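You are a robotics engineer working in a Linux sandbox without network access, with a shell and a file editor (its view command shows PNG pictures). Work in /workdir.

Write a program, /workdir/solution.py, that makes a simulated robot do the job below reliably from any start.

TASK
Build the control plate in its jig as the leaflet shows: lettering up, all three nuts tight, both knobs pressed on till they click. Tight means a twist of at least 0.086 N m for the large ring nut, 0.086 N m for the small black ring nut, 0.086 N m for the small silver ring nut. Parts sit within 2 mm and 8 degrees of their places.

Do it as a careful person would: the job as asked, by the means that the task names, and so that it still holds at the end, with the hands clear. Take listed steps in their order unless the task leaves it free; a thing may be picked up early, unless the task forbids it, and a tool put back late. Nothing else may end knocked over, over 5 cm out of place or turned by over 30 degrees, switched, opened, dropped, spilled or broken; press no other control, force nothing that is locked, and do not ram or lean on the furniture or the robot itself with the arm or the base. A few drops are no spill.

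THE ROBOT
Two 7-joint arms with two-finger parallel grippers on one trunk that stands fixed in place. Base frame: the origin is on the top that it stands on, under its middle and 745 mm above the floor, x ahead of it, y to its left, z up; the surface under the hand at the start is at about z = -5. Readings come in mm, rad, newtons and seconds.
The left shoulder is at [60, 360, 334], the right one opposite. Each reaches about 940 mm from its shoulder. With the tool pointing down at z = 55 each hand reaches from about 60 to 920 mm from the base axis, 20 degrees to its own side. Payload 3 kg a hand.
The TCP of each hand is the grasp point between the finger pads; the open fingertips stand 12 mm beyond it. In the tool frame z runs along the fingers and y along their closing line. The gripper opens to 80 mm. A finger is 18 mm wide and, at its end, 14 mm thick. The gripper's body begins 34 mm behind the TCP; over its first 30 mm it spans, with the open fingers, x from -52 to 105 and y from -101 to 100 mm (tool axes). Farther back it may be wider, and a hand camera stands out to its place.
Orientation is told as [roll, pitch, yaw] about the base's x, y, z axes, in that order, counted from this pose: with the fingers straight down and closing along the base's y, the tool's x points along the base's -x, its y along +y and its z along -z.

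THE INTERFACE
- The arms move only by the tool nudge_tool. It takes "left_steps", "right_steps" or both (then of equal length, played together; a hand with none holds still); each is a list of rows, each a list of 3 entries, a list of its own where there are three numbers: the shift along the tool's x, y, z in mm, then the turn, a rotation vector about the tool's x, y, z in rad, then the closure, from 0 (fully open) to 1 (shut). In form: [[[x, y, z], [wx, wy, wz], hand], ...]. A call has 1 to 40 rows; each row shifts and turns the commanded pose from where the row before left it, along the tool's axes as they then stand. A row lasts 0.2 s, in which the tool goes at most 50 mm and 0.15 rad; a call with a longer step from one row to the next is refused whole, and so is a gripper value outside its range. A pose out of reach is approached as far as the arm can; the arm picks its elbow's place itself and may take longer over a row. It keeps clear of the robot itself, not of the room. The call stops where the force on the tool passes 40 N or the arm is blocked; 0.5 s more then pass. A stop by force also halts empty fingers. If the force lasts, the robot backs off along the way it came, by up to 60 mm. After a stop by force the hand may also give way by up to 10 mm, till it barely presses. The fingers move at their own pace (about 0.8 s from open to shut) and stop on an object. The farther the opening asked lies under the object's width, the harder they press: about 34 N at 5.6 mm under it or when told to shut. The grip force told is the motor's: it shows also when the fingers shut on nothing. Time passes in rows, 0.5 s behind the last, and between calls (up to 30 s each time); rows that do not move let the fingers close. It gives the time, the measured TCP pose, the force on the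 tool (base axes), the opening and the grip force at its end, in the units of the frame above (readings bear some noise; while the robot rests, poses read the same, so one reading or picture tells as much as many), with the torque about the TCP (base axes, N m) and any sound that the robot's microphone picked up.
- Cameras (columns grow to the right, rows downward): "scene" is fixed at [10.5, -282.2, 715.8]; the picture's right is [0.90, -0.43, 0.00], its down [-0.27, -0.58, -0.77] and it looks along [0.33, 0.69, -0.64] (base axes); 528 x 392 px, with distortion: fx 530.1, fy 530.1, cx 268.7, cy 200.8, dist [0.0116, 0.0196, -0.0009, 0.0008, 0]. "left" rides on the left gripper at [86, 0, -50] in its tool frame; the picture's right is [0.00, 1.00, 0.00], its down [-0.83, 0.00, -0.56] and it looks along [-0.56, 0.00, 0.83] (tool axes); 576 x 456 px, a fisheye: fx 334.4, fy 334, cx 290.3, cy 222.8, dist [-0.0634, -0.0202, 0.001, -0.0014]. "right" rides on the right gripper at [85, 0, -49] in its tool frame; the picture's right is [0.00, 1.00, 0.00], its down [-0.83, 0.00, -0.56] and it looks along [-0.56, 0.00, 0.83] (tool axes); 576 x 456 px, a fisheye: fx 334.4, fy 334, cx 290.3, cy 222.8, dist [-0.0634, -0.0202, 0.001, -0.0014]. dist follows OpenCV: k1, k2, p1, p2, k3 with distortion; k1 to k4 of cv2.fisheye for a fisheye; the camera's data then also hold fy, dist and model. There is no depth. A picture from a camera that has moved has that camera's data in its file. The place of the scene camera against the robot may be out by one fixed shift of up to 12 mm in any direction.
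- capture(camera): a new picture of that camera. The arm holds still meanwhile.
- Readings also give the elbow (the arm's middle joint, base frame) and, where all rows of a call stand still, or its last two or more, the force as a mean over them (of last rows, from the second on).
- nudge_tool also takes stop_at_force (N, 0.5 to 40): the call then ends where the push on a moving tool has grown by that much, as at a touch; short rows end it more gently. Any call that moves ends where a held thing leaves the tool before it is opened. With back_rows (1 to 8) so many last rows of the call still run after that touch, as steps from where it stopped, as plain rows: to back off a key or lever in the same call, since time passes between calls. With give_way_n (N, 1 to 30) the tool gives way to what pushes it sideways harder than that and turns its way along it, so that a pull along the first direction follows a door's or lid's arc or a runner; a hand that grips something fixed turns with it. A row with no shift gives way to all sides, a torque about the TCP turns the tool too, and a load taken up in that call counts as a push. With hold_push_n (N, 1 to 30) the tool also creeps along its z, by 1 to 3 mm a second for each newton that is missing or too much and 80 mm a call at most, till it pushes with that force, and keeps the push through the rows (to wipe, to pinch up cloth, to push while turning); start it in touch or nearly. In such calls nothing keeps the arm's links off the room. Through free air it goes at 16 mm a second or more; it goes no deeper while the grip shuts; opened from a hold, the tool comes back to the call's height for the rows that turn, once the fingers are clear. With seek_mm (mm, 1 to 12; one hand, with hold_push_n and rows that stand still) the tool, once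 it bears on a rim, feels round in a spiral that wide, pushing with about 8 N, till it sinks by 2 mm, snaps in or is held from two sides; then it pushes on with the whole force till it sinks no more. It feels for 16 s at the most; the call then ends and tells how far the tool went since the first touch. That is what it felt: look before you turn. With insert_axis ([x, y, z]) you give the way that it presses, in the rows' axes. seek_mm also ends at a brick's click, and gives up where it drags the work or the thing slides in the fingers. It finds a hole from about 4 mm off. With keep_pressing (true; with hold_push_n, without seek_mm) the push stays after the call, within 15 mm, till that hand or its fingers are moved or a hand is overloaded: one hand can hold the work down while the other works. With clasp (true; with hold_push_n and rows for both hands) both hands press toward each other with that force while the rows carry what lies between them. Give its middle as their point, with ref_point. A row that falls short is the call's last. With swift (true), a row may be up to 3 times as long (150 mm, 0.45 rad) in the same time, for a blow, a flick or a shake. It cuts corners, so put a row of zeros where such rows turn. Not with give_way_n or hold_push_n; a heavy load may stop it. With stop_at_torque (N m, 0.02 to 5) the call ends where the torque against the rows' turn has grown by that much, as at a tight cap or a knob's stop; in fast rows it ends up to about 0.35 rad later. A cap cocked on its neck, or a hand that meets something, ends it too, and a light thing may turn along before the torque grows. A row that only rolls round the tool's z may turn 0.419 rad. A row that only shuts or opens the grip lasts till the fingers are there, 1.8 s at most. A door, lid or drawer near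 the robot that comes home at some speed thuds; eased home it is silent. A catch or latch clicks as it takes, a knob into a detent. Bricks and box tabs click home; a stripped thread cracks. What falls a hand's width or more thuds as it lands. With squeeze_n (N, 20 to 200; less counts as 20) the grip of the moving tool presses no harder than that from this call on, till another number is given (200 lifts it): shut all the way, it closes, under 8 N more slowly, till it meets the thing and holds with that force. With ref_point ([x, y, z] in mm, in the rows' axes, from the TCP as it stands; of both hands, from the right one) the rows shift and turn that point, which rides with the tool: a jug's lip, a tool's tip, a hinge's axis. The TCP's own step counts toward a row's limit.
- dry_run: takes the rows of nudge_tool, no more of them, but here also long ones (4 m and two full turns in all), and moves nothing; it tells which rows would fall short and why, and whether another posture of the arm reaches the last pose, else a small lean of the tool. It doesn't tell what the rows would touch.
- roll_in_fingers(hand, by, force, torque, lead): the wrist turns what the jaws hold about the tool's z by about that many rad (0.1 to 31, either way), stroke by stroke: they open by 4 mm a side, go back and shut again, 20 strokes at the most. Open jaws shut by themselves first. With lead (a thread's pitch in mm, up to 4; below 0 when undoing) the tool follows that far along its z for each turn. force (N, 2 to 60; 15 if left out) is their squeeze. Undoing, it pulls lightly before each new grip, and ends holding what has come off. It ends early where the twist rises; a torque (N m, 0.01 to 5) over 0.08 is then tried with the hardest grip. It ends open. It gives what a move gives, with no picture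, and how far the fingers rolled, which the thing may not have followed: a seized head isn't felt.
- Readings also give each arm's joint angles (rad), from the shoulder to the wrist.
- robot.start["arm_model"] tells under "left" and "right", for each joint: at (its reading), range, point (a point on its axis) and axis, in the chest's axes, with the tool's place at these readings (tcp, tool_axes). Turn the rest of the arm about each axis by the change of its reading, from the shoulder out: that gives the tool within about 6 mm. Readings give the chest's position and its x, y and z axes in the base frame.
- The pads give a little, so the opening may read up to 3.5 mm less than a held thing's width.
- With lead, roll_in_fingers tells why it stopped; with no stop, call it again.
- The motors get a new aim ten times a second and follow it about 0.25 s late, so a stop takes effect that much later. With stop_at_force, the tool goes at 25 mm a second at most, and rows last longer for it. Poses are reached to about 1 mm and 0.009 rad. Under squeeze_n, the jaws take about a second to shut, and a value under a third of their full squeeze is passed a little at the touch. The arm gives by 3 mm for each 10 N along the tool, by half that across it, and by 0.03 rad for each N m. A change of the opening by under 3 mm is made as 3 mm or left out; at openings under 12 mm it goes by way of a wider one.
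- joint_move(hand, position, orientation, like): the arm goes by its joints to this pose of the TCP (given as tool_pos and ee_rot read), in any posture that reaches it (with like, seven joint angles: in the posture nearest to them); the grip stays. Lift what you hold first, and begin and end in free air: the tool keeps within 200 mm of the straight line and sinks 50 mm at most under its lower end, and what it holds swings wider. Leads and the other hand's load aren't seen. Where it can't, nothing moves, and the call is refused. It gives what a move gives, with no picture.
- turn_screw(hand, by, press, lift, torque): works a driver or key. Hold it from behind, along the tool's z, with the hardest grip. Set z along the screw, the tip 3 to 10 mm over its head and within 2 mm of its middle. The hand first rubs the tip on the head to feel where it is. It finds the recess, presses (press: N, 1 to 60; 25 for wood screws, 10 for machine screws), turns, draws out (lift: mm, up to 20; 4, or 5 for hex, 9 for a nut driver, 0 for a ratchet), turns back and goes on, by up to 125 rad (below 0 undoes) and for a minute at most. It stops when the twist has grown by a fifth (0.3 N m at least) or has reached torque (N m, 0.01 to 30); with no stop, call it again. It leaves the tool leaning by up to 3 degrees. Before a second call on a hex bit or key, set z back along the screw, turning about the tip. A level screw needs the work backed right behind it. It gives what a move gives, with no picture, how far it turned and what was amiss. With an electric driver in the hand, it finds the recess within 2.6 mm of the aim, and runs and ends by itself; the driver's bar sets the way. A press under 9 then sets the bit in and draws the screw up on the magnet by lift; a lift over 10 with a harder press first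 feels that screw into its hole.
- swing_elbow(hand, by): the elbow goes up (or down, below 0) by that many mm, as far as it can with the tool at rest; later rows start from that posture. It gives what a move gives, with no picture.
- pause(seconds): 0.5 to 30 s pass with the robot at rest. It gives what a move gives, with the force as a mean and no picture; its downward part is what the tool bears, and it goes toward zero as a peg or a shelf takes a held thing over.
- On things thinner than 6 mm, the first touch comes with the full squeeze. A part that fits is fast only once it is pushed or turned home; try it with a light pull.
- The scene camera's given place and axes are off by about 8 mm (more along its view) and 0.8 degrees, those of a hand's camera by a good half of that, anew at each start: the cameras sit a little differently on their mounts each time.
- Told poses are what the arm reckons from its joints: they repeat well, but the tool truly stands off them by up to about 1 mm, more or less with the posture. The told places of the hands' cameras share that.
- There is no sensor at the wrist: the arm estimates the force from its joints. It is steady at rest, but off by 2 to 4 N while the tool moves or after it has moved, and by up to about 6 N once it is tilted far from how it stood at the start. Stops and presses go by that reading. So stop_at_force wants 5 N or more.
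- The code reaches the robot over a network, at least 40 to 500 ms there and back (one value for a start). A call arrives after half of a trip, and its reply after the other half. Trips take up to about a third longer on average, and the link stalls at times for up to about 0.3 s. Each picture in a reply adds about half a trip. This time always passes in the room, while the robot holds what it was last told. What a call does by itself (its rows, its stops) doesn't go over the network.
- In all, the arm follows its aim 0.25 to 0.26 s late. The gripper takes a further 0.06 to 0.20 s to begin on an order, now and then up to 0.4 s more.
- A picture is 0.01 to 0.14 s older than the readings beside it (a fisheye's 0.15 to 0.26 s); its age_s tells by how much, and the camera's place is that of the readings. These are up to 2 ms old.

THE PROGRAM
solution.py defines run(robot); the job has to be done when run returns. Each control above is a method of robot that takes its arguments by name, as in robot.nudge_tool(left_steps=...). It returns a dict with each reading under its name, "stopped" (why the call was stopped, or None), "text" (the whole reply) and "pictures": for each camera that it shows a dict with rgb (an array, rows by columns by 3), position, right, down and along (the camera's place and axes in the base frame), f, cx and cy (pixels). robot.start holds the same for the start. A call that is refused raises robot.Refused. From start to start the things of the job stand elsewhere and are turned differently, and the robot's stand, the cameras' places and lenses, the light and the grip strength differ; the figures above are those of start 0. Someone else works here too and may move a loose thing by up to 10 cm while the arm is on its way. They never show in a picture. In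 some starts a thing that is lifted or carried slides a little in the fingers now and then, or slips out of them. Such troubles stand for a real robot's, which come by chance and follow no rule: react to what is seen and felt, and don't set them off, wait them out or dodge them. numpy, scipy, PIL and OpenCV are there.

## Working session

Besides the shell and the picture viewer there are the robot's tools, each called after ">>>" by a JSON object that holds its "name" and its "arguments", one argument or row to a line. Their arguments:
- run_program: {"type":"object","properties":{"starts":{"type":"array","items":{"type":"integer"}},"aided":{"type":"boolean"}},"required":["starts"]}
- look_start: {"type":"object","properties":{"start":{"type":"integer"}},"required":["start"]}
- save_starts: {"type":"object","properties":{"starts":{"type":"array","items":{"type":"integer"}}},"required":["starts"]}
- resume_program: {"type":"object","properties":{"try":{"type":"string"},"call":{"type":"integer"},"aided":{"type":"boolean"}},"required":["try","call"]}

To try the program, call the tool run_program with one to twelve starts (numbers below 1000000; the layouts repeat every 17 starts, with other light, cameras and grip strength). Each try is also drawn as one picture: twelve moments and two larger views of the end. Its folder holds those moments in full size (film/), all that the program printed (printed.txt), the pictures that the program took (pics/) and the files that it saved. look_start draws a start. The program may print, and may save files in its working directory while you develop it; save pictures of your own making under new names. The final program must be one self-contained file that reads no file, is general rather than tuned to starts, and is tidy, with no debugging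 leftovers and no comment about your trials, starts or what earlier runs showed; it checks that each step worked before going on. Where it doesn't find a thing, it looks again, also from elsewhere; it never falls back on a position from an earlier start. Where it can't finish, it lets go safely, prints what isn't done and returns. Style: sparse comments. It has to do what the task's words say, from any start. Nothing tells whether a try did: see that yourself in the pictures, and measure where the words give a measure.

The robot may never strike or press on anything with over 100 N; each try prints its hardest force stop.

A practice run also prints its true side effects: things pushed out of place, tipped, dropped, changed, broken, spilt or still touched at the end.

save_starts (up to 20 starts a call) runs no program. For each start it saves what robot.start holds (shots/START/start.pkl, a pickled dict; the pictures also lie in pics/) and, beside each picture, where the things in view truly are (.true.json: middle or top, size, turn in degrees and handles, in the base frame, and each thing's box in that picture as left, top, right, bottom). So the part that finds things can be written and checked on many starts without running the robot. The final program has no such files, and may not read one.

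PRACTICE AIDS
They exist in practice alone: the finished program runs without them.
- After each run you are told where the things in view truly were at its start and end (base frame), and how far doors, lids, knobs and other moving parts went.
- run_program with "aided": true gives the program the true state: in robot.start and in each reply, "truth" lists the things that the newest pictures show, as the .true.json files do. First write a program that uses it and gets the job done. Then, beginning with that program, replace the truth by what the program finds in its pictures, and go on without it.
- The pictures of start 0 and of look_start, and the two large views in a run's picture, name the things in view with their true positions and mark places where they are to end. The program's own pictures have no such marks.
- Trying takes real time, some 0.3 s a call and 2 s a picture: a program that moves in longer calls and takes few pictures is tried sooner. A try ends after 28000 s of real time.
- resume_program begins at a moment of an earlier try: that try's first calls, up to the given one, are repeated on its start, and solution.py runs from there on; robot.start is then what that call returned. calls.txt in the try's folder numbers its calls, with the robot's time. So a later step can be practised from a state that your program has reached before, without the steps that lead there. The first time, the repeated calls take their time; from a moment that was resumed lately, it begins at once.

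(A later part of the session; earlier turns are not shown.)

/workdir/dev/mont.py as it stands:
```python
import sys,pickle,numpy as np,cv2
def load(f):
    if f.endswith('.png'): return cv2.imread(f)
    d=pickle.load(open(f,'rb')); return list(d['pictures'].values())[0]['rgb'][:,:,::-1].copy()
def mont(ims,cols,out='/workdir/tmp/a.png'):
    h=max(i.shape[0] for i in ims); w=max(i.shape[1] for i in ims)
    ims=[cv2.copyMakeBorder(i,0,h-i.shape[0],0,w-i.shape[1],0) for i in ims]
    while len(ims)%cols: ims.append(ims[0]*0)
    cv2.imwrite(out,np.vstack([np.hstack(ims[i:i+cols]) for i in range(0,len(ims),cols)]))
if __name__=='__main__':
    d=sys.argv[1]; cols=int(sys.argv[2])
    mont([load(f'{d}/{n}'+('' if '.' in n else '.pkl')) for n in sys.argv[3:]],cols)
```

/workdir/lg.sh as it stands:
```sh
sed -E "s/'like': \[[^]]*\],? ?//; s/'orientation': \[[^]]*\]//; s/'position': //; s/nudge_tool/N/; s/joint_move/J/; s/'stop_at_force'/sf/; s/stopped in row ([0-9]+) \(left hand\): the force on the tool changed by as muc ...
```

```bash
cd /workdir && python3 dev/vh.py 038_start177 255 335 3; cat dev/vh.py; sed -n 1,183p src/p6.py
```

```text
exec(open('/workdir/dev/off.py').read())
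run=sys.argv[1]; lo,hi=int(sys.argv[2]),int(sys.argv[3]); ims=[]
for e in events(run):
    if not lo<=e[1]<=hi: continue
    v=views(run,[e[1]])[0]; P=v.tool@Pose(*e[4]).inv if e[0]=='hand' else Pose(*e[3])
    try: im=overlay(v,PARTS[e[2]].shape,P,400,45)
    except Exception: im=raw(run,e[1],k=.7)
    cv2.putText(im,'%s %d %s'%(e[0],e[1],'' if e[0]=='hand' else '%.2f %d'%(e[4],e[5])),(3,14),0,.5,(0,255,255)); ims.append(im)
mont(ims,int(sys.argv[4]) if len(sys.argv)>4 else 4)


# ---------------------------------------------------------------- the workplace

LEVEL, RESTING, FREE = [5, 5, 5, 0, 0, 0.1], [4, 4, 0.5, 0.002, 0.002, 0.15], [6, 6, 6, 0.3, 0.3, 0.3]
GROUNDS = ["table", "board", "jig", ("plate", "body")]


class Bench:
    """What is known of the workplace."""

    def __init__(self):
        self.room, self.parts, self.jig, self.foot = Room(), kit(), None, None
        self.plate = next(part for part in self.parts if part.kind == "plate")

    def set_jig(self, jig):
        self.jig, self.room.ceiling = jig, jig.p[2] + 56
        boxes = {"table": ([-900, -900, -100], [900, 900, -BOARD_DROP]), "board": ([-280, -100, -30], [280, 100, 0]),
                 "jig": ([-90, -35, 0], [90, 35, JIG_TOP]), "end cleats": ([-99, -16, 0], [99, 16, 10]),
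                 "left cleats": ([-86, -44, 0], [-58, 44, 10]), "right cleats": ([58, -44, 0], [86, 44, 10]),
                 "side wall": ([-600, -900, -100], [-320, 900, 1500]), "back wall": ([-900, 370, -100], [900, 900, 1500]),
                 "next board": ([305, -100, -30], [900, 100, 30])}
        for name, (low, high) in boxes.items():
            self.room.add(name, jig, low, high)
        self.room.add("next leaflet", jig @ Pose([370, 150, -BOARD_DROP], LEAFLET_LEAN), [0, 0, 0], [450, 100, 300])
        for part in self.parts:
            if part.kind == "plate":
                for x in (-27, 27):
                    self.room.add("rail %d" % x, jig @ part.home, [x - 4, -22, -POST], [x + 4, 22, 0])
            elif part.round:
                r = part.shape.high[0] - 1.5
                self.room.add(part.name + " post", jig @ part.home, [-r, -r, -POST], [r, r, part.shape.middle[2]])

    def set_leaflet(self, foot):
        self.foot = foot
        self.room.add("leaflet", foot @ Pose(R=LEAFLET_LEAN), [-216, -2, 0], [216, 100, 300])

    def set_part(self, part, pose):
        """Notes where a part rests; None while it is held or lost."""
        if part.pose is not None:
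            part.last_seen = part.pose(part.shape.middle)
        part.pose = pose
        self.room.place(part, pose)

    def planner(self, part, *seated):
        """A planner for a part in a room without it, and with some others taken as seated."""
        room = copy(self.room)
        room.boxes = dict(room.boxes)
        for other in (*seated, part):
            room.place(other, None if other is part else self.jig @ other.seat)
        return Planner(room, self.jig, part)

    def gets_barred(self, part):
        """Whether the parts that are fitted earlier would leave hardly a way to take this one."""
        def ways(planner):
            return len(list(islice((g for g in planner.grips(part.pose) if planner.access(part.pose, g, LIFT) < np.inf), 5)))
        return ways(self.planner(part, *self.parts[:self.parts.index(part)])) < ways(self.planner(part))

    def on_ground(self, points):
        """Points dropped onto whatever broad thing lies under them."""
        z = np.full(np.shape(points)[:-1], -np.inf)
        for name in set(GROUNDS) & set(self.room.boxes):
            centre, axes, half = self.room.boxes[name]
            over = (np.abs((points - centre) @ axes) < half)[..., :2].all(-1)
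            z = np.where(over, np.maximum(z, centre[2] + half[2]), z)
        return np.concatenate([points[..., :2], z[..., None]], -1)

    def others(self, *parts):
        return [(other.shape, other.pose) for other in self.parts if other not in parts and other.pose is not None]

    @staticmethod
    def spot_jig(view):
        poses = [Pose([300, 330, 9], rz(yaw - PI / 2)) for yaw in np.radians(np.r_[-24:25:3])]
        found = scan(view, JIG, poses, grid(np.r_[-120:121:4], np.r_[-220:221:4], [0]), 2.5)
        return max((fit(view, JIG, pose, [9, 9, 9, 0, 0, 0.1], (), (8, 5, 3, 2)) for _, pose in found[:3]),
                   key=second)

    def spot_leaflet(self, view):
        poses = [self.jig @ Pose([0, 170, -BOARD_DROP], rz(yaw) @ LEAFLET_LEAN) for yaw in np.radians(np.r_[-20:21])]
        shifts = grid(np.r_[-150:151:5], np.r_[-55:70:3], [0]) @ self.jig.R.T
        return scan(view, LEAFLET, poses, shifts, 2)[0][1] @ Pose(R=LEAFLET_LEAN.T)

    def leads(self, view, part, near, radius, count):
        """Places near a point where something like the part shows, as (strength, place) pairs."""
        xs, ys = np.r_[-310:370:2], np.r_[-260:240:2]
        ground = self.on_ground(self.jig(grid(xs, ys, [0])))
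        points = ground + part.stature
        scale, uv = view.focal[0] / norm(near - view.camera.p), view.project(points)
        blur = scale * (12 if part.kind == "plate" else part.shape.radius ** 0.5)
        heat = view.sample(uv.reshape(len(xs), -1, 2), cv2.GaussianBlur(view.salience(part.colour, scale * part.shape.high[0]), (0, 0), blur))
        free = view.inside(uv) & (self.room.distance(ground + [0, 0, 80], 3.0) > 2)
        free &= (self.foot.inv(points)[:, 1] < -3) | (abs(self.foot.inv(points)[:, 0]) > 215)
        for shape, pose in self.others(part, self.plate) + [(finger_shape(view.opening), view.tool)]:
            eye = pose.inv(view.camera.p)
            rays = unit(pose.inv(points) - eye)
            close = norm(np.cross(rays, shape.middle - eye), axis=1) < shape.radius
            free[close] &= np.isinf(shape.cast(eye, rays[close])[0])
        heat *= heat == ndimage.maximum_filter(heat, 7)
        heat = heat.ravel() * free / (1 + (norm((points - near)[:, :2], axis=1) / radius) ** 2)
        found = []
        for i in np.argsort(-heat)[:(heat > 0.25 * heat.max()).sum()]:
            if len(found) < count and all(norm((ground[i] - place)[:2]) > 0.6 * part.shape.radius for _, place in found):
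                found.append((heat[i] / heat.max(), ground[i]))
        return found

    def recognise(self, view, part, place):
        """The resting pose near a place that suits a picture best, and its score."""
        scale, reach = view.focal[0] / norm(place - view.camera.p), 6 + part.shape.radius / 3
        step = max(1.0, 1.3 / scale, part.shape.radius / 40)
        span = np.arange(-reach, reach, step)
        shifts = self.on_ground(place + grid(span, span, [0])) - place
        found = scan(view, part.shape, [rest.moved(place) for rest in part.rests()], shifts, 0.7 * step * scale)
        return max((fit(view, part.shape, pose, RESTING, (), (4, 2.5, 2)) for _, pose in found[:6]), key=second)

    def identify(self, view, part, near):
        """Like recognise, but from close by and more exactly."""
        places = [place for _, place in self.leads(view, part, near, 15, 1)] + [self.on_ground(near)]
        fits = [self.refine(view, part, max((self.recognise(view, part, place) for place in places), key=second)[0])]
        if part.home and norm((self.jig(part.home.p) - near)[:2]) < 20:
            fits.append(self.refine(view, part, self.jig @ part.home))
        return fits[-1] if fits[-1][1] > fits[0][1] - 0.05 else fits[0]

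    def is_post(self, part, pose):
        """Whether a fit has taken one of the round parts' posts for the part."""
        off = {other: self.jig.inv(pose(part.shape.middle)) - other.home(other.shape.middle) for other in self.parts if other.round}
        return any(norm(d[:2]) < 9 and (other is not part or abs(d[2]) > 3 or pose.tilt > 0.3) for other, d in off.items())

    def resolve(self, views, part, near):
        """The pose near a point that suits two pictures best, however the part leans, and its score."""
        (view, other), shape, step = views, part.shape, 0.4 * part.shape.radius ** 0.5
        a, b = (unit((self.leads(v, part, near, 15, 1) or [(0, near)])[0][1] + part.stature - v.camera.p) for v in views)
        depth = np.linalg.lstsq(np.c_[a, -b], other.camera.p - view.camera.p, rcond=None)[0][0]
        middle = view.camera.p + a * np.clip(depth, *(norm(near - view.camera.p) + np.array([-45, 20])))
        poses, span = [Pose(middle - R @ shape.middle, R) for R in part.attitudes()], np.r_[-6:7] * step
        found = scan(view, shape, poses, grid(span, span, [0]) @ view.camera.R.T, 1.4 * step)
        poses = [fit(view, shape, pose, FREE, (), (3 * step, 4, 2.5))[0] for _, pose in found[:40]]
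        poses = [pose for _, pose in scan(other, shape, poses, np.outer(np.r_[-25:26], a), 2.5)[:10]]
        for _ in range(3):
            pose, score = max((fit(view, shape, pose, FREE, self.others(part), (9, 6, 4, 2.5, 2), also=[other])
                               for pose in poses), key=second)
            poses = [pose @ Pose(R=rz(roll)) for roll in np.r_[:part.period:PI / 6]]
        return pose, score

    def refine(self, view, part, pose):
        """The best fit near a resting pose, whichever side of the part shows, and its score."""
        span, spread, others = np.r_[-6:6.1:0.5], part.freedom(RESTING), self.others(part)
        fits = [fit(view, part.shape, pose, spread, others)]
        step = PI if part.kind == "plate" else PI / 2 if pose.tilt > 0.3 else PI / 6
        for roll in np.arange(-part.period / 2, part.period / 2, step):
            poses = [part.turned(pose, yaw, roll) for yaw in ([0] if part.round else np.r_[-6:7:2] / part.shape.radius)]
            start = scan(view, part.shape, poses, grid(span, span, [0]), 1.5)[0][1]
            fits.append(fit(view, part.shape, start, spread, others, (4, 2.5, 2)))
        return best_fit(view, part.shape, fits)

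    def refit_jig(self, view, held):
        """The jig as it shows from here, which takes out the arm's error in this posture."""
        others, span = self.others() + [held], np.r_[-30:31:1.5]
        if len(visible(JIG, others)(view, view.camera.inv @ self.jig)[0]) < 30:
            return self.jig
        jig, score = fit(view, JIG, self.jig, LEVEL, others, (8, 5, 3, 2))
        if score < 0.72:
            found = scan(view, JIG, [self.jig @ Pose(R=rz(yaw)) for yaw in np.r_[-6:7] / 50], grid(span, span, [0]), 3)
            jig, score = max([(jig, score)] + [fit(view, JIG, pose, RESTING, others) for _, pose in found[:3]], key=second)
        if score < 0.4:
            raise Trouble("the jig is not where it was")
        if score > 0.72 and norm((jig.p - self.jig.p)[:2]) > 3.5:
            self.shift_board(Pose([*jig.p[:2], self.jig.p[2]], rz(jig.yaw)) @ self.jig.inv)
        return jig

    def shift_board(self, shift):
        """Notes that the board has slid, with all that is on it."""
        for part in self.parts:
            if part.pose is not None and self.on_ground(part.pose.p)[2] > self.jig.p[2] - 1:
                self.set_part(part, shift @ part.pose)
        self.set_jig(shift @ self.jig)

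    def over_seat(self, view, part):
        """The best fit on the part's way down to its seat, its score, and how far it has yet to go."""
        seat = self.refit_jig(view, (part.shape, self.jig @ part.seat)) @ part.seat
        others, spread = self.others(part) + [(JIG_BLOCK, self.jig)], part.freedom([.1, .1, 3, .01, .01, .02])
        pose, score = max((fit(view, part.shape, seat.raised(rise), spread, others, (5, 3, 2))
                           for rise in np.arange(0, part.slack + 1, 1.3)), key=second)
        return pose, score, pose.p[2] - seat.p[2]
```

View /workdir/tmp/a.png

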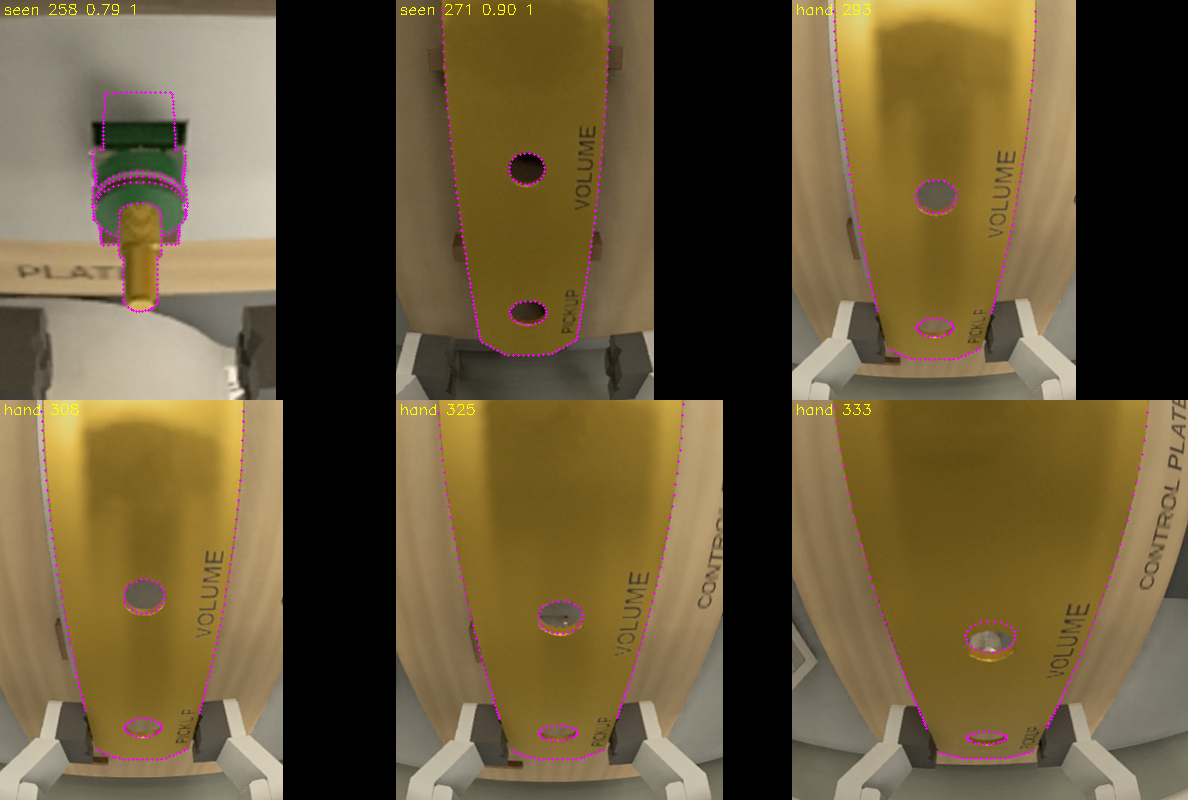

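```bash
cd /workdir && sh lg.sh 038_start177 | grep -aE "seek|over_seat|in hand plate|PRINT" | sed -E 's/.insert_axis[^}]*\}//; s/ T -?[0-9.]+ w.*q \[[^]]*\]//' | cut -c1-260 | head -60; cat src/p5.py
```

```text
   ## over_seat toggle switch score 0.73 proud 0.3
   ## PRINT Trying again: a part slipped in the fingers.
   ## over_seat blue pot score 0.76 proud 0.6
   ## over_seat green pot score 0.79 proud 0.5
   ## in hand plate [-0.0,-0.1,0.3,-0.0,0.0,-0.0] [np.float64(0.84),np.float64(0.46),np.float64(0.55),np.float64(0.31)] 
   ## in hand plate [-0.0,-0.0,0.0,-0.0,0.0,-0.0] [np.float64(0.83),np.float64(0.49),np.float64(0.35),np.float64(0.3)] 
321 N {'hold_push_n': 8,'seek_mm': 2, ->t 551.8 p [252.5,439.5,54.6] [0.005,0.056,1.612] F [0.0,-1.5,0.6] the left tool went since the first touch: [0.7,-0.2,-8.8] stopped in row 3 (left hand): it sank and bears again,or is held from two sides; the commanded p
   ## over_seat plate score 0.20 proud 3.3
   ## in hand plate [0.4,0.0,1.1,-0.0,-5.6,-0.2] [np.float64(0.84),np.float64(0.33),np.float64(0.33),np.float64(0.3)] 
330 N {'hold_push_n': 8,'seek_mm': 2, ->t 575.2 p [254.0,447.3,78.6] [0.005,-0.086,1.607] F [4.0,1.1,17.0] the left tool went since the first touch: [0.7,-0.7,-2.1]
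   ## in hand plate [-2.1,0.1,1.9,-0.0,-5.5,-0.1] [np.float64(0.69),np.float64(0.31),np.float64(0.31),np.float64(0.25)] 
338 N {'hold_push_n': 8,'seek_mm': 2, ->t 596.8 p [253.9,449.9,80.5] [-0.007,-0.195,1.595] F [0.7,-2.6,-0.4] the left tool went since the first touch: [1.3,0.4,1.0]
   ## PRINT Trying again: the plate does not go into its place.
   ## in hand plate [0.0,-0.1,-0.1,0.0,0.0,-0.0] [np.float64(0.81),np.float64(0.39),np.float64(0.63),np.float64(0.31)] 
   ## in hand plate [0.0,-0.0,-0.0,-0.0,0.0,0.1] [np.float64(0.8),np.float64(0.38),np.float64(0.4),np.float64(0.29)] 
404 N {'hold_push_n': 8,'seek_mm': 2, ->t 741.5 p [253.6,450.0,80.7] [-0.002,0.004,1.585] F [0.6,-4.4,12.8] the left tool went since the first touch: [0.2,1.3,-0.1]
   ## in hand plate [-0.0,0.2,0.1,0.0,-0.1,-0.2] [np.float64(0.81),np.float64(0.4),np.float64(0.35),np.float64(0.3)] 
412 N {'hold_push_n': 8,'seek_mm': 2, ->t 762.3 p [253.1,447.4,81.2] [0.007,0.0,1.604] F [1.5,-2.9,6.0] the left tool went since the first touch: [-1.1,2.0,0.2]
   ## in hand plate [-0.0,-0.1,0.0,0.0,-0.1,0.1] [np.float64(0.84),np.float64(0.53),np.float64(0.71),np.float64(0.3)] 
420 N {'hold_push_n': 8,'seek_mm': 2, ->t 783.6 p [252.4,449.5,81.1] [0.0,-0.003,1.597] F [1.7,-4.0,6.8] the left tool went since the first touch: [-0.8,1.5,0.2]
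   ## PRINT Trying again: the plate does not go into its place.
   ## in hand plate [-0.1,-0.1,-0.0,-0.0,0.0,-0.1] [np.float64(0.82),np.float64(0.42),np.float64(0.46),np.float64(0.27)] 
   ## in hand plate [-0.0,-0.0,0.0,-0.0,0.0,0.0] [np.float64(0.84),np.float64(0.41),np.float64(0.5),np.float64(0.27)] 
487 N {'hold_push_n': 8,'seek_mm': 2, ->t 924.9 p [251.8,444.8,81.1] [0.003,0.0,1.602] F [1.9,-3.4,6.1] the left tool went since the first touch: [-1.6,1.4,0.2]
   ## in hand plate [-0.0,0.0,0.0,-0.0,0.0,0.0] [np.float64(0.86),np.float64(0.4),np.float64(0.48),np.float64(0.27)] 
495 N {'hold_push_n': 8,'seek_mm': 2, ->t 946.2 p [253.5,443.0,81.0] [0.007,0.002,1.599] F [1.9,-2.3,6.6] the left tool went since the first touch: [-0.5,1.2,0.2]
   ## in hand plate [-0.0,0.1,0.0,0.0,0.0,-0.2] [np.float64(0.83),np.float64(0.35),np.float64(0.63),np.float64(0.27)] 
503 N {'hold_push_n': 8,'seek_mm': 2, ->t 967.1 p [253.4,443.0,81.1] [0.002,-0.003,1.62] F [1.0,-3.5,7.3] the left tool went since the first touch: [-0.4,1.9,0.3]
   ## PRINT Trying again: the plate does not go into its place.
   ## in hand plate [0.1,0.1,0.1,0.0,-0.0,-0.1] [np.float64(0.77),np.float64(0.37),np.float64(0.37),np.float64(0.31)] 
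   ## in hand plate [-0.0,0.0,0.0,0.0,-0.0,-0.0] [np.float64(0.8),np.float64(0.34),np.float64(0.35),np.float64(0.31)] 
571 N {'hold_push_n': 8,'seek_mm': 2, ->t 1109.3 p [252.4,449.4,80.8] [0.002,0.005,1.607] F [1.4,-2.7,6.3] the left tool went since the first touch: [-1.0,1.3,0.2]
   ## in hand plate [-0.0,-0.1,0.0,-0.0,-0.0,0.3] [np.float64(0.86),np.float64(0.37),np.float64(0.4),np.float64(0.28)] 
579 N {'hold_push_n': 8,'seek_mm': 2, ->t 1118.7 p [253.4,444.6,60.6] [0.012,0.094,1.609] F [-1.4,-1.6,0.8] the left tool went since the first touch: [-0.7,-1.2,-20.1] stopped in row 3 (left hand): it sank and bears again,or is held from two sides; the command
   ## in hand plate [0.4,0.0,0.7,-0.0,-6.8,0.0] [np.float64(0.79),np.float64(0.79),np.float64(0.22),np.float64(0.27)] 
589 N {'hold_push_n': 8,'seek_mm': 2, ->t 1136.2 p [252.6,441.5,56.8] [0.028,-0.044,1.615] F [1.9,-3.2,19.3] the left tool went since the first touch: [-1.0,-5.7,-7.6]
   ## PRINT Trying again: the plate does not go into its place.
   ## in hand plate [-0.3,-0.1,0.1,-0.0,0.1,-0.1] [np.float64(0.82),np.float64(0.45),np.float64(0.45),np.float64(0.3)] 
   ## in hand plate [-0.1,0.0,0.1,-0.0,0.0,0.0] [np.float64(0.82),np.float64(0.44),np.float64(0.43),np.float64(0.28)] 
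664 N {'hold_push_n': 8,'seek_mm': 2, ->t 1306.1 p [252.0,444.5,81.1] [0.001,-0.002,1.601] F [2.6,-4.4,8.0] the left tool went since the first touch: [-0.9,1.5,0.1]
   ## in hand plate [-0.1,0.1,0.1,-0.0,-0.0,-0.2] [np.float64(0.79),np.float64(0.42),np.float64(0.46),np.float64(0.27)] 
672 N {'hold_push_n': 8,'seek_mm': 2, ->t 1328.3 p [251.6,445.1,81.3] [0.005,-0.007,1.612] F [2.3,-2.2,6.4] the left tool went since the first touch: [-1.2,0.7,0.1]
   ## in hand plate [0.0,-0.1,-0.0,-0.0,0.0,0.3] [np.float64(0.83),np.float64(0.38),np.float64(0.43),np.float64(0.27)] 
680 N {'hold_push_n': 8,'seek_mm': 2, ->t 1349.3 p [251.7,442.3,81.3] [0.005,-0.007,1.604] F [3.2,-1.2,5.3] the left tool went since the first touch: [-1.6,-1.4,0.2]
   ## PRINT Trying again: the plate does not go into its place.
   ## in hand plate [-0.7,0.1,0.8,0.0,5.9,-0.1] [np.float64(0.84),np.float64(0.66),np.float64(0.67),np.float64(0.22)] 
   ## in hand plate [0.0,-0.0,-0.0,-0.0,-0.0,0.0] [np.float64(0.88),np.float64(0.81),np.float64(0.5),np.float64(0.25)] 
752 N {'hold_push_n': 8,'seek_mm': 2, ->t 1487.8 p [251.6,438.9,80.9] [-0.002,0.096,1.609] F [2.4,-1.1,11.7] the left tool went since the first touch: [-0.8,-0.5,-0.1]
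   ## in hand plate [0.1,0.0,-0.1,-0.0,0.0,-0.0] [np.float64(0.85),np.float64(0.8),np.float64(0.67),np.float64(0.25)] 
760 N {'hold_push_n': 8,'seek_mm': 2, ->t 1509.5 p [251.8,441.2,81.0] [0.003,0.094,1.592] F [1.8,-4.1,8.2] the left tool went since the first touch: [-1.3,-0.1,0.1]
   ## in hand plate [-0.0,-0.0,0.1,-0.0,0.0,0.0] [np.float64(0.84),np.float64(0.62),np.float64(0.84),np.float64(0.32)] 
768 N {'hold_push_n': 8,'seek_mm': 2, ->t 1530.8 p [252.5,442.0,81.2] [-0.002,0.099,1.602] F [1.4,-3.2,4.4] the left tool went since the first touch: [-0.3,1.4,0.2]
   ## PRINT Trying again: the plate does not go into its place.
   ## in hand plate [-0.3,0.2,0.2,0.0,0.0,-0.3] [np.float64(0.8),np.float64(0.45),np.float64(0.36),np.float64(0.27)] 
   ## in hand plate [-0.0,0.0,0.0,-0.0,0.0,-0.0] [np.float64(0.84),np.float64(0.44),np.float64(0.37),np.float64(0.31)] 
842 N {'hold_push_n': 8,'seek_mm': 2, ->t 1674.3 p [253.5,441.8,81.1] [-0.007,-0.007,1.594] F [0.3,-2.9,7.6] the left tool went since the first touch: [0.0,0.9,0.1]
   ## in hand plate [0.0,-0.0,0.0,-0.0,0.0,0.0] [np.float64(0.83),np.float64(0.43),np.float64(0.43),np.float64(0.28)] 
850 N {'hold_push_n': 8,'seek_mm': 2, ->t 1695.7 p [252.1,441.4,81.1] [-0.007,0.0,1.607] F [1.6,-1.1,5.4] the left tool went since the first touch: [-1.3,-0.3,0.1]
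   ## in hand plate [-0.0,0.0,0.0,-0.0,0.0,0.0] [np.float64(0.81),np.float64(0.38),np.float64(0.41),np.float64(0.29)] 
858 N {'hold_push_n': 8,'seek_mm': 2, ->t 1716.8 p [252.9,440.0,81.0] [-0.002,-0.005,1.613] F [1.7,-2.3,6.6] the left tool went since the first touch: [-1.0,1.1,0.1]


# ---------------------------------------------------------------- the kit

# A place to grip a part: its middle, the width there, the hand's yaws, how low the fingers may reach, and a cost.
Hold = namedtuple("Hold", "point width yaws floor cost")
ACROSS_X, ACROSS_Y, ANY_WAY = (PI / 2, -PI / 2), (0, PI), tuple(np.arange(24) * PI / 12)


class Part:
    """seat and home are in the jig's frame. From the height entry the part goes straight down to its seat, or to
    within slack of it where it is then screwed or pressed; proud is how far it still stands above the seat."""

    def __init__(self, name, colour, shape, seat, entry, holds, home=None):
        self.name, self.colour, self.shape, self.entry, self.holds = name, colour, shape, entry, holds
        self.seat, self.home = Pose(seat), home and Pose(home)
        self.kind = name.split()[-1]
        self.round = self.kind in ("nut", "knob")
        self.period = {"pot": 2 * PI, "plate": 2 * PI, "switch": PI}.get(self.kind, 0.1)
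        self.slack = {"nut": 7.0, "knob": 4.0}.get(self.kind, 3.2)
        self.squeeze = 34 if self.kind == "plate" else 25
        self.stature = np.minimum(shape.middle, 12)
        self.pose = self.last_seen = self.proud = None
        self.barred = []

    def freedom(self, spread):
        return np.multiply(spread, [1] * 5 + [not self.round])

    def rest(self, R):
        """The part turned so, centred on the origin and touching the plane there."""
        return Pose([*-(R @ self.shape.middle)[:2], -(self.shape.corners @ R[2]).min()], R)

    def rests(self):
        """The ways that the part can stand or lie."""
        standing = [rz(yaw) for yaw in np.arange(0, self.period, PI / (36 if self.kind == "plate" else 12))]
        lying = [rz(yaw) @ ry(PI / 2) @ rz(roll) for yaw in ANY_WAY for roll in np.arange(0, self.period, PI / 2)]
        return [self.rest(R) for R in standing + lying * (self.kind != "plate")]

    def attitudes(self):
        """All the ways that the part may lean."""
        if self.kind == "plate":
            return [rz(yaw) @ rot([a, b, 0]) for yaw, a, b in grid(np.r_[:2 * PI:0.14], [-.4, 0, .4], [-.3, 0, .3])]
        return [rz(yaw) @ ry(tilt) @ rz(roll) for tilt in np.r_[0.17:PI / (2 if self.kind == "nut" else 1):0.35]
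                for yaw in np.r_[:2 * PI:0.35 / np.sin(tilt)] for roll in np.r_[:self.period:PI / 4]]

    def turned(self, pose, yaw, roll):
        """A resting pose turned on the spot about the upright and about the part's own axis."""
        return self.rest(rz(yaw) @ pose.R @ rz(roll)).moved(pose.p - self.rest(pose.R).p)


def kit():
    """The parts in the leaflet's order."""
    def pot(colour, x):
        holds = [Hold((0, 0, 22), 17.6, ACROSS_X, 11, 0), Hold((0, 0, 31), 7.8, ANY_WAY, 25.4, 1.5),
                 Hold((0, -3, 21), 23.5, ACROSS_Y, 11, 3), Hold((0, 0, 40), 6, ANY_WAY, 33.4, 6)]
        return Part(colour + " pot", colour, pot_shape(colour), (x, 0, POCKET_FLOOR), JIG_TOP, holds)

    def nut(name, colour, radius, x, home):
        return Part(name, colour, nut_shape(radius, colour), (x, 0, 36.7), 63 if x < 0 else 55,
                    [Hold((0, 0, 5), 2 * radius, ANY_WAY, 1, 0), Hold((0, 0, 3), 2 * radius, ANY_WAY, -20, 3)], (home, -45, POST))

    def knob(colour, x, home):
        return Part(colour + " knob", colour, knob_shape(colour), (x, 0, 44.3), 55,
                    [Hold((0, 0, 9), 19.5, ANY_WAY, -3, 0)], (home, 40, POST))

    return [Part("toggle switch", "cream", switch_shape(), (-PITCH, 0, POCKET_FLOOR), JIG_TOP,
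                 [Hold((0, 0, 22), 13, ACROSS_Y, 11, 0), Hold((0, 0, 22), 16.5, ACROSS_X, 11, 0.5),
                  Hold((0, 0, 31), 11.3, ANY_WAY, 26.4, 1.5)], (-245, -50, 0)),
            pot("blue", 0), pot("green", PITCH),
            Part("plate", "brass", plate_shape(), (0, 0, 34.7), 63,
                 [Hold((x, 0, z), 35.8, ACROSS_Y, -6, abs(x) / 16 + 2 * (z - 1))
                  for x in (0, -10, 10, -44, 44, -54, 54, -63, 63) for z in (1, 3.6)], (-199, 50.5, POST)),
            nut("large nut", "silver", 9.17, -PITCH, 140), nut("black nut", "black", 7.17, 0, 192),
            nut("silver nut", "silver", 7.17, PITCH, 244), knob("black", 0, 170), knob("cream", PITCH, 226)]


# ---------------------------------------------------------------- planning

# tool is the hand's pose in the part's frame, and clear its pose when drawn back from the part.
Grip = namedtuple("Grip", "cost tool clear width")
Transfer = namedtuple("Transfer", "cost grip goal height final")
PAD_POINTS = np.array([(x, 0, z) for z in (6, 7, 8, 8.7) for x in (0, -2.5, 2.5, -5, 5)])
GAP, LIFT, STROKE_STEP, INVERTED = 13.0, 14.0, PI / 12, -0.4


class Planner:
    """Finds the next transfer of a part: to its seat, or to a place where it can be gripped anew."""

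    def __init__(self, room, jig, part):
        self.room, self.jig, self.part, self.known = room, jig, part, {}

    def effort(self, pose):
        key = tuple(np.r_[pose.p, 100 * pose.R.ravel()].round())
            barred = any(norm(pose.p - bad.p) < 12 and norm(pose.R - bad.R) < 0.2 for bad in self.part.barred)
            self.known[key] = np.inf if barred else self.room.effort(pose)

    def grips(self, pose):
        """The ways to grip the part as it rests, the best first."""
        up, shape, found = pose.R[2], self.part.shape, []
        leans = np.radians(np.r_[-50:51:10, 55:71:2.5] if up[2] > 0.97 else np.r_[-180:180:5])
        for hold in self.part.holds[:1 if up[2] < INVERTED else None]:
            tips = grid([-9, 9], np.outer([-0.5, 0.5], hold.width + np.array([0, GAP, GAP + 28])).ravel(), [12])
            body = hand_points(hold.width)[60:]
            rolled = abs(up[2]) < 0.8 and hold.yaws is ANY_WAY
            for yaw, lean in product(np.arctan2(up[1], up[0]) + np.array([0, PI]) if rolled else hold.yaws, leans):
                R = downward(yaw, lean)
                if abs(up @ R[:, 1]) > 0.6 or up @ R[:, 2] > -0.3:
                    continue
                at = hold.point + (tips - PAD_POINTS[:, None]) @ R.T
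                fits = (at[..., 2].min(1) > hold.floor - 0.01) | (up[2] < INVERTED)
                fits &= self.room.distance(pose(at), 1.0).min(1) > 0.2
                for pad in PAD_POINTS[fits][:5 if self.part.kind == "nut" and not lean else 1]:
                    tool = Pose(hold.point - R @ pad, R)
                    if not ((tool(body) > shape.low) & (tool(body) < shape.high)).all(1).any():
                        back = 20 - min(0, tool.inv(shape.corners)[:, 2].min())
                        cost = hold.cost + 6 * np.arccos(min(1, -up @ R[:, 2])) + 0.3 * (pad[2] - 6 + abs(pad[0]) * self.part.round)
                        found.append(Grip(cost, tool, tool @ Pose([0, 0, -back]), hold.width))
        return sorted(found, key=first)

    def has_room(self, pose, grip, height):
        at = pose @ grip.tool
        return (self.room.clear(hand_points(grip.width + GAP), [at, pose @ grip.clear], 0)
                and self.room.clear(hand_points(grip.width), [at, at.raised(height)], 0))

    def access(self, pose, grip, height):
        """The effort of taking or leaving the part at a pose; infinite where the hand has no room."""
        at = pose @ grip.tool
        if not self.has_room(pose, grip, height) or self.effort(at) == np.inf:
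            return np.inf
        return (self.effort(at) + self.effort(at.raised(height)) + self.effort(pose @ grip.clear)) / 3

    @lru_cache(50)
    def has_ways(self, pose, grip, height):
        at, loaded = pose @ grip.tool, np.vstack([hand_points(grip.width), grip.tool.inv(self.part.shape.hull)])
        return (any(self.room.ways_in(hand_points(grip.width + GAP), pose @ grip.clear, at))
                and any(self.room.ways_in(loaded, at.raised(height), at)))

    def stroke(self, tool):
        """How far the hand can turn clockwise from a pose, and the effort of it."""
        efforts = [self.effort(tool @ Pose(R=rz(k * STROKE_STEP))) for k in range(1, 6)]
        steps = next((k for k, effort in enumerate(efforts) if effort == np.inf), len(efforts))
        return steps * STROKE_STEP, (sum(efforts[:steps]) + 30 * (len(efforts) - steps)) / len(efforts)

    def turns(self, tool):
        """The hand's poses while it works on the seated part."""
        return [tool, tool @ Pose(R=rz(self.stroke(tool)[0]))] if self.part.kind == "nut" else [tool]

    def transfers(self, pose, goals, height, final):
        screwed, bound = final and self.part.kind == "nut", np.inf
        # Held at a steep lean, a part shows end-on and cannot be measured well enough for its seat.
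        lean = 0.05 if screwed else 0.55 if final and self.room.daring <= 0 else PI
        for grip in takewhile(lambda g: g.cost < bound, self.grips(pose)):
            taking = self.access(pose, grip, LIFT) if PI - grip.tool.tilt <= lean else np.inf
            for extra, goal in goals if taking < np.inf else []:
                cost = grip.cost + taking + self.access(self.jig @ goal, grip, height)
                if cost < np.inf and self.has_ways(pose, grip, LIFT):
                    cost += 0.4 * norm(rotvec(self.jig.R @ goal.R @ pose.R.T))
                    cost += 2 * self.stroke(self.jig @ goal @ grip.tool)[1] if screwed else 0
                    if final and cost < bound and self.has_ways(self.jig @ goal, grip, height):
                        bound = cost
                    yield Transfer(cost + extra, grip, goal, height, final)

    def best(self, pose, goals, height, final, count, stages=None):
        """The cheapest transfer; with stages, one after which a plan of that depth leads on."""
        options = sorted(islice(self.transfers(pose, goals, height, final), count), key=first)
        for t in options[:25]:
            goal = self.jig @ t.goal
            if self.has_ways(goal, t.grip, height) and (stages is None or self.plan(goal, stages, 6)):
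                return t
        return None

    def spots(self, start, rest, on_jig=False):
        """Free places on the board or the jig to set the part down, with their costs."""
        points = grid(np.r_[-240:241:10], np.r_[-70:71:10], [0])
        if on_jig:
            points = np.vstack([grid([-78, -26, 26, 78], [-23, 0, 23], [JIG_TOP]), grid([-PITCH, 0, PITCH], [23], [JIG_TOP])])
        around, oblong = rest(self.part.shape.hull)[:, :2], self.part.kind == "plate"
        extent = np.abs(around).max(0) if oblong else np.full(2, norm(around, axis=1).max())
        patch = grid(*(np.linspace(-e, e, int(e / 3)) for e in extent + 4), [2])
        under = self.jig(points[:, None] + patch)
        free = np.minimum(self.room.distance(under, 2.0), self.room.distance(under + [0, 0, 10], 2.0)).min(1) > 1
        points = points[free & (on_jig | (self.room.distance(under, 3.0).max(1) < 3))]
        if rest.R[2] @ start.R[2] > 0.99:
            points = points[norm(self.jig(points) - start(self.part.shape.middle), axis=1) > 40]
        rails = [(-12, self.part.home @ Pose(R=rz(yaw))) for yaw in ACROSS_Y if oblong and start.apart(self.jig @ self.part.home) > 5]
        if not len(points):
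            return rails
        cost = (np.abs(norm((self.jig(points) - SHOULDER)[:, :2], axis=1) - 340) / 100
                + norm(self.jig(points) - start.p, axis=1) / 300 - self.room.distance(self.jig(points + [0, 0, 30])) / 10)
        chosen = []
        for i in np.argsort(cost):
            if on_jig or (len(chosen) < 4 and all(norm(points[i] - points[k]) > 35 for k in chosen)):
                chosen.append(i)
        return rails + [(cost[i], Pose(points[i], rz(yaw)) @ rest) for i in chosen for yaw in (ACROSS_Y if oblong else ANY_WAY[::2])]

    def way_to_drag(self, pose):
        """Where the shut fingers can bear on the part, and where they then take it; empty if there is no such way."""
        hull, centre, fingers = pose(self.part.shape.hull), pose(self.part.stature), hand_points(0)
        top = np.r_[centre[:2], hull[norm((hull - centre)[:, :2], axis=1) < 15, 2].max() + 12]
        margin, around = min(0, self.room.distance(hull).min()) - 0.5, rz(np.array(ANY_WAY))[:, :, 0]
        shifts = [s for s in 32 * around if self.room.clear(hull, [Pose(), Pose(s)], margin)]
        shifts.sort(key=lambda s: -self.room.distance(centre + s + 24 * around, 25.0).sum())
        starts = [Pose(top + offset, downward(yaw)) for offset in sorted(grid([-8, 0, 8], [-8, 0, 8], [0]), key=norm)
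                  for yaw in ANY_WAY]
        ways = ((start, start.moved(shift)) for shift in shifts for start in starts)
        return next((way for way in ways if self.room.clear(fingers, [way[0].raised(12), *way], 1) and self.effort(way[1]) < 12
                     and any(self.room.ways_in(fingers, way[0].raised(12), *way))), ())

    def plan(self, pose, stages, count=400, to_seat=True):
        """To the seat, else as far down this list as stages allows: stand the part on the board, stand it on the
        jig, turn it so that it can be stood up, move it anywhere."""
        part = self.part
        if pose.R[2, 2] < INVERTED:
            lying = [spot for roll in ANY_WAY[::6] for spot in self.spots(pose, part.rest(ry(PI / 2) @ rz(roll)))]
            return self.best(pose, lying, 10, False, 60) or self.best(pose, self.spots(pose, part.rest(pose.R)), 10, False, 60)
        seats = [(0, part.seat @ Pose(R=rz(yaw))) for yaw in (ANY_WAY if part.round else [0])]
        found = to_seat and self.best(pose, seats, part.entry + 7 - part.seat.p[2], True, count)
        same = Pose() if part.kind == "plate" else part.rest(pose.R)
        # A nut or knob falls onto its base from a lean, so it need not be righted all the way.
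        righting = unit(np.cross(pose.R[:, 2], [0, 0, 1])) * max(0, pose.tilt - 0.5)
        stood = part.rest(rot(righting) @ pose.R) if part.round else Pose()
        ways = [(stood, False, 0), (stood, True, 0), (same, False, 2), (same, False, None)]
        for rest, on_jig, later in ways[:stages]:
            found = found or self.best(pose, self.spots(pose, rest, on_jig), 10, False, count // 3, later)
        return found
```

```bash
cd /workdir && cat dev/off.py; for s in 175 185 171 178 184 176 182 174 179 183 173; do echo $s; sh lg.sh 038_start$s | grep -aE -A2 "PLAN plate|in hand plate" | grep -aE "PLAN|hand plate|## jig" | cut -c1-170; done
```

```text
import pickle,glob,sys,re,os,time
sys.path.insert(0,'/workdir/dev')
from mont import mont
for f in sorted(glob.glob('/workdir/src/p*.py')): exec(compile(open(f).read(),f,'exec'))
np.set_printoptions(precision=3,suppress=True,linewidth=200)
def ld(run,n): return pickle.load(open(f'/workdir/runs/{run}/c{n:03d}.pkl','rb'))
def caps(run): return sorted(int(os.path.basename(f)[1:-4]) for f in glob.glob(f'/workdir/runs/{run}/c[0-9]*.pkl'))
def campose(p): return Pose(p['position'],Rotation.from_matrix(np.array([p['right'],p['down'],p['along']]).T).as_matrix())
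@lru_cache(None)
def told_mount(run):
    M=[told_pose(d,'left').inv@campose(d['pictures']['left']) for d in (ld(run,n) for n in caps(run)[:20]) if 'left' in d['pictures']]
    return Pose(np.mean([m.p for m in M],0),Rotation.from_matrix([m.R for m in M]).mean().as_matrix()),M
def draw(view,items,crop=None,k=3,gamma=.7):
    """items: list of point arrays in camera frame"""
    uvs=[view.pixels(p) for p in items]
    if crop is None:
        a=np.vstack(uvs); lo=np.maximum(a.min(0)-15,0).astype(int); hi=np.minimum(a.max(0)+15,[576,456]).astype(int)
    else: lo,hi=np.array(crop[:2]),np.array(crop[2:])
    im=view.rgb[lo[1]:hi[1],lo[0]:hi[0],::-1]; im=(255*np.clip(im/255.,0,1)**gamma).astype('uint8')
    if k>20: k=k/max(im.shape[:2])
    im=cv2.resize(im,None,fx=k,fy=k,interpolation=cv2.INTER_CUBIC)
    for uv,c in zip(uvs,[(255,0,255),(255,255,0),(0,0,255),(0,255,0)]*5):
        for u in (uv-lo+.5)*k-.5: cv2.circle(im,(int(round(u[0])),int(round(u[1]))),1,c,-1)
    return im
def views(run,ns):
    M,_=told_mount(run); x=pickle.load(open('/workdir/tmp/ba.pkl','rb'))[run]; m=M.moved(x[:3],x[3:6])
    out=[]
    for n in ns:
        d=ld(run,n); p=d['pictures']['left']; out.append(View(p,campose(p)@M.inv,m,d['left_opening']))
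    return out
def tpose(run,name,n=3):
    t={t['name']:t for t in ld(run,n)['truth']}[name]
    return Pose([*t['centre'][:2],t['foot_top_z'][0]],rz(np.radians(t['yaw'])))
def plane(view,pose,u,v,ur,vr,k=12,gamma=.55,o=(0,0,0)):
    U=np.arange(ur[0],ur[1],1/k); V=np.arange(vr[1],vr[0],-1/k)
    P=U[None,:,None]*np.array(u)+V[:,None,None]*np.array(v)+o
    im=view.sample(view.project(pose(P)))[:,:,::-1]; im=np.ascontiguousarray((255*np.clip(im/255,0,1)**gamma).astype('uint8'))
    for a in range(int(np.ceil(ur[0]/5))*5,ur[1],5):
        cv2.putText(im,str(a),(int((a-ur[0])*k),12),0,.4,(255,255,0))
        for b in range(int(np.ceil(vr[0]/5))*5,vr[1],5): cv2.drawMarker(im,(int((a-ur[0])*k),int((vr[1]-b)*k)),(255,0,255),0,5)
    for b in range(int(np.ceil(vr[0]/5))*5,vr[1],5): cv2.putText(im,str(b),(0,int((vr[1]-b)*k)),0,.4,(255,255,0))
    return im
_views=views
def views(run,ns):
    f=f'/workdir/runs/{run}/cal.pkl'
    if not os.path.exists(f): return _views(run,ns)
    M,m=[Pose(*a) for a in pickle.load(open(f,'rb'))[:2]]; out=[]
    for n in ns:
        d=ld(run,n); p=d['pictures']['left']; out.append(View(p,campose(p)@M.inv,m,d['left_opening']))
    return out
def jigof(run): return Pose(*pickle.load(open(f'/workdir/runs/{run}/cal.pkl','rb'))[2])
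def raw(run,n,crop=(0,0,576,456),k=1,gamma=.7):
    im=list(ld(run,n)['pictures'].values())[0]['rgb'][crop[1]:crop[3],crop[0]:crop[2],::-1]
    return cv2.resize((255*(im/255.)**gamma).astype('uint8'),None,fx=k,fy=k,interpolation=cv2.INTER_CUBIC)
def events(run): return pickle.load(open(f'/workdir/runs/{run}/ev.pkl','rb'))
PARTS={p.name:p for p in kit()}
def overlay(view,shape,pose,k=450,pad=15):
    seen=view.camera.inv@pose; pts=seen(visible(shape)(view,seen)[0])
    a=view.pixels(pts); lo=np.maximum(a.min(0)-pad,0).astype(int); hi=np.minimum(a.max(0)+pad,[576,456]).astype(int)
    return draw(view,[pts],crop=[*lo,*hi],k=k)
def bench(run,n):
    num=lambda x:int(os.path.basename(x)[1:-4]); fs=sorted(glob.glob(f'/workdir/runs/{run}/s[0-9]*.pkl'),key=num); f=[x for x in fs if num(x)<=n] or fs[:1]
    s=pickle.load(open(f[-1],'rb')); b=Bench(); b.set_jig(Pose(*s['cal'][2])); b.set_leaflet(Pose(*s['cal'][3]))
    for p,q in zip(b.parts,s['parts']): b.set_part(p,q and Pose(*q))
    return b
175
   ## PLAN plate cost 14.9 w 35.8 dare 0 [60.  0.  8.] (275 525 27 y97 l-20) (249 321 54 y97 l-20) True [ 0.  0. 35.] tilt 0
   ## PLAN plate cost 15.0 w 35.8 dare 0 [60.  0.  8.] (275 524 28 y-83 l20) (249 321 54 y-83 l20) True [ 0.  0. 35.] tilt 0
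   ## PLAN plate cost 16.7 w 35.8 dare 7 [53.  0. 10.] (275 532 29 y-84 l30) (248 328 56 y-83 l30) True [ 0.  0. 35.] tilt 0
   ## in hand plate [-0.5,0.2,-0.4,-0.2,3.0,0.2] [np.float64(0.8),np.float64(0.8),np.float64(0.52),np.float64(0.81)] 
   ## jig [0.5,-0.1,-0.8,-0.0,0.0,0.0] 0.96
185
   ## PLAN plate cost 1.2 w 35.8 dare 0 [0. 0. 7.] (366 620 23 y90 l0) (315 421 50 y90 l0) True [ 0.  0. 35.] tilt 0
   ## in hand plate [-0.1,0.0,-0.3,0.0,-0.0,-0.1] [np.float64(0.83),np.float64(0.56),np.float64(0.43),np.float64(0.33)] 
   ## jig [-0.1,0.4,0.6,-0.0,-0.0,0.0] 0.91
171
   ## PLAN plate cost 6.3 w 35.8 dare 0 [44.  0.  7.] (312 498 20 y93 l-0) (273 296 48 y93 l-0) True [ 0.  0. 35.] tilt 0
   ## in hand plate [0.0,-0.0,0.0,0.0,-0.0,0.2] [np.float64(0.8),np.float64(0.79),np.float64(0.79),np.float64(0.31)] 
   ## jig [0.0,0.2,0.8,-0.0,0.0,-0.0] 0.8
   ## in hand plate [-0.0,-0.0,0.0,-0.0,-0.0,0.0] [np.float64(0.78),np.float64(0.67),np.float64(0.78),np.float64(0.33)] 
   ## jig [-0.3,0.0,0.8,0.0,0.0,0.2] 0.82
178
   ## PLAN plate cost 7.2 w 35.8 dare 0 [44.  0.  7.] (315 522 25 y93 l0) (275 321 53 y93 l0) True [ 0.  0. 35.] tilt 0
   ## in hand plate [0.2,0.1,-0.3,-0.0,-0.0,0.0] [np.float64(0.74),np.float64(0.59),np.float64(0.72),np.float64(0.32)] 
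   ## jig [0.5,-1.1,0.3,0.0,0.0,-0.0] 0.84
184
   ## PLAN plate cost 4.5 w 35.8 dare 0 [0. 0. 7.] (324 507 19 y90 l0) (272 308 47 y90 l0) True [ 0.  0. 35.] tilt 0
   ## in hand plate [-0.0,-0.0,0.1,-0.0,0.1,-0.0] [np.float64(0.84),np.float64(0.47),np.float64(0.36),np.float64(0.33)] 
   ## jig [-0.1,-0.4,0.5,-0.0,0.0,0.0] 0.86
   ## in hand plate [0.0,-0.0,0.0,-0.0,-0.1,-0.0] [np.float64(0.82),np.float64(0.4),np.float64(0.41),np.float64(0.34)] 
   ## jig [-0.3,-0.4,0.0,0.0,-0.0,-0.0] 0.95
176
   ## PLAN plate cost 1.2 w 35.8 dare 0 [0. 0. 7.] (344 650 20 y92 l-0) (302 449 47 y92 l-0) True [ 0.  0. 35.] tilt 0
   ## in hand plate [-0.0,0.0,-0.2,-0.0,0.0,-0.1] [np.float64(0.87),np.float64(0.45),np.float64(0.41),np.float64(0.27)] 
   ## jig [-0.6,-0.3,0.4,0.0,0.0,-0.0] 0.93
182
   ## PLAN plate cost 1.5 w 35.8 dare 0 [0. 0. 7.] (353 606 26 y89 l-0) (299 408 54 y89 l-0) True [ 0.  0. 35.] tilt 0
   ## in hand plate [0.0,0.0,-0.3,-0.0,0.0,-0.1] [np.float64(0.81),np.float64(0.74),np.float64(0.32),np.float64(0.2)] 
   ## jig [-1.5,0.2,1.3,-0.0,-0.0,0.2] 0.98
174
   ## PLAN plate cost 1.3 w 35.8 dare 0 [0. 0. 7.] (351 632 21 y89 l-0) (297 434 49 y89 l-0) True [ 0.  0. 35.] tilt 0
   ## in hand plate [-0.0,0.1,0.2,0.0,-0.0,-0.1] [np.float64(0.81),np.float64(0.64),np.float64(0.32),np.float64(0.24)] 
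   ## jig [-0.4,-0.6,0.3,-0.0,-0.0,0.1] 0.98
   ## in hand plate [0.0,0.0,0.0,0.0,0.0,-0.0] [np.float64(0.81),np.float64(0.32),np.float64(0.32),np.float64(0.21)] 
   ## jig [-0.4,-0.6,0.1,-0.0,-0.0,0.1] 0.98
179
   ## PLAN plate cost 1.6 w 35.8 dare 0 [0. 0. 7.] (345 462 20 y89 l-0) (290 264 48 y89 l-0) True [ 0.  0. 35.] tilt 0
   ## in hand plate [-0.2,-0.1,0.5,-0.0,0.1,-0.2] [np.float64(0.83),np.float64(0.46),np.float64(0.39),np.float64(0.26)] 
   ## jig [-0.3,-0.6,0.1,0.0,-0.0,-0.0] 0.86
183
   ## PLAN plate cost 1.6 w 35.8 dare 0 [0. 0. 7.] (345 461 24 y93 l0) (304 260 51 y93 l0) True [ 0.  0. 35.] tilt 0
   ## in hand plate [0.2,0.1,-0.3,0.0,0.1,-0.1] [np.float64(0.84),np.float64(0.31),np.float64(0.35),np.float64(0.23)] 
   ## jig [-0.4,-0.1,0.3,-0.0,-0.0,0.1] 0.98
173
   ## PLAN plate cost 1.6 w 35.8 dare 0 [0. 0. 7.] (358 476 26 y87 l-0) (297 281 54 y87 l-0) True [ 0.  0. 35.] tilt 0
   ## in hand plate [-0.3,0.0,0.2,0.0,0.0,-0.3] [np.float64(0.74),np.float64(0.41),np.float64(0.33),np.float64(0.2)] 
   ## jig [0.0,-0.5,0.1,0.0,-0.0,-0.1] 0.87
```

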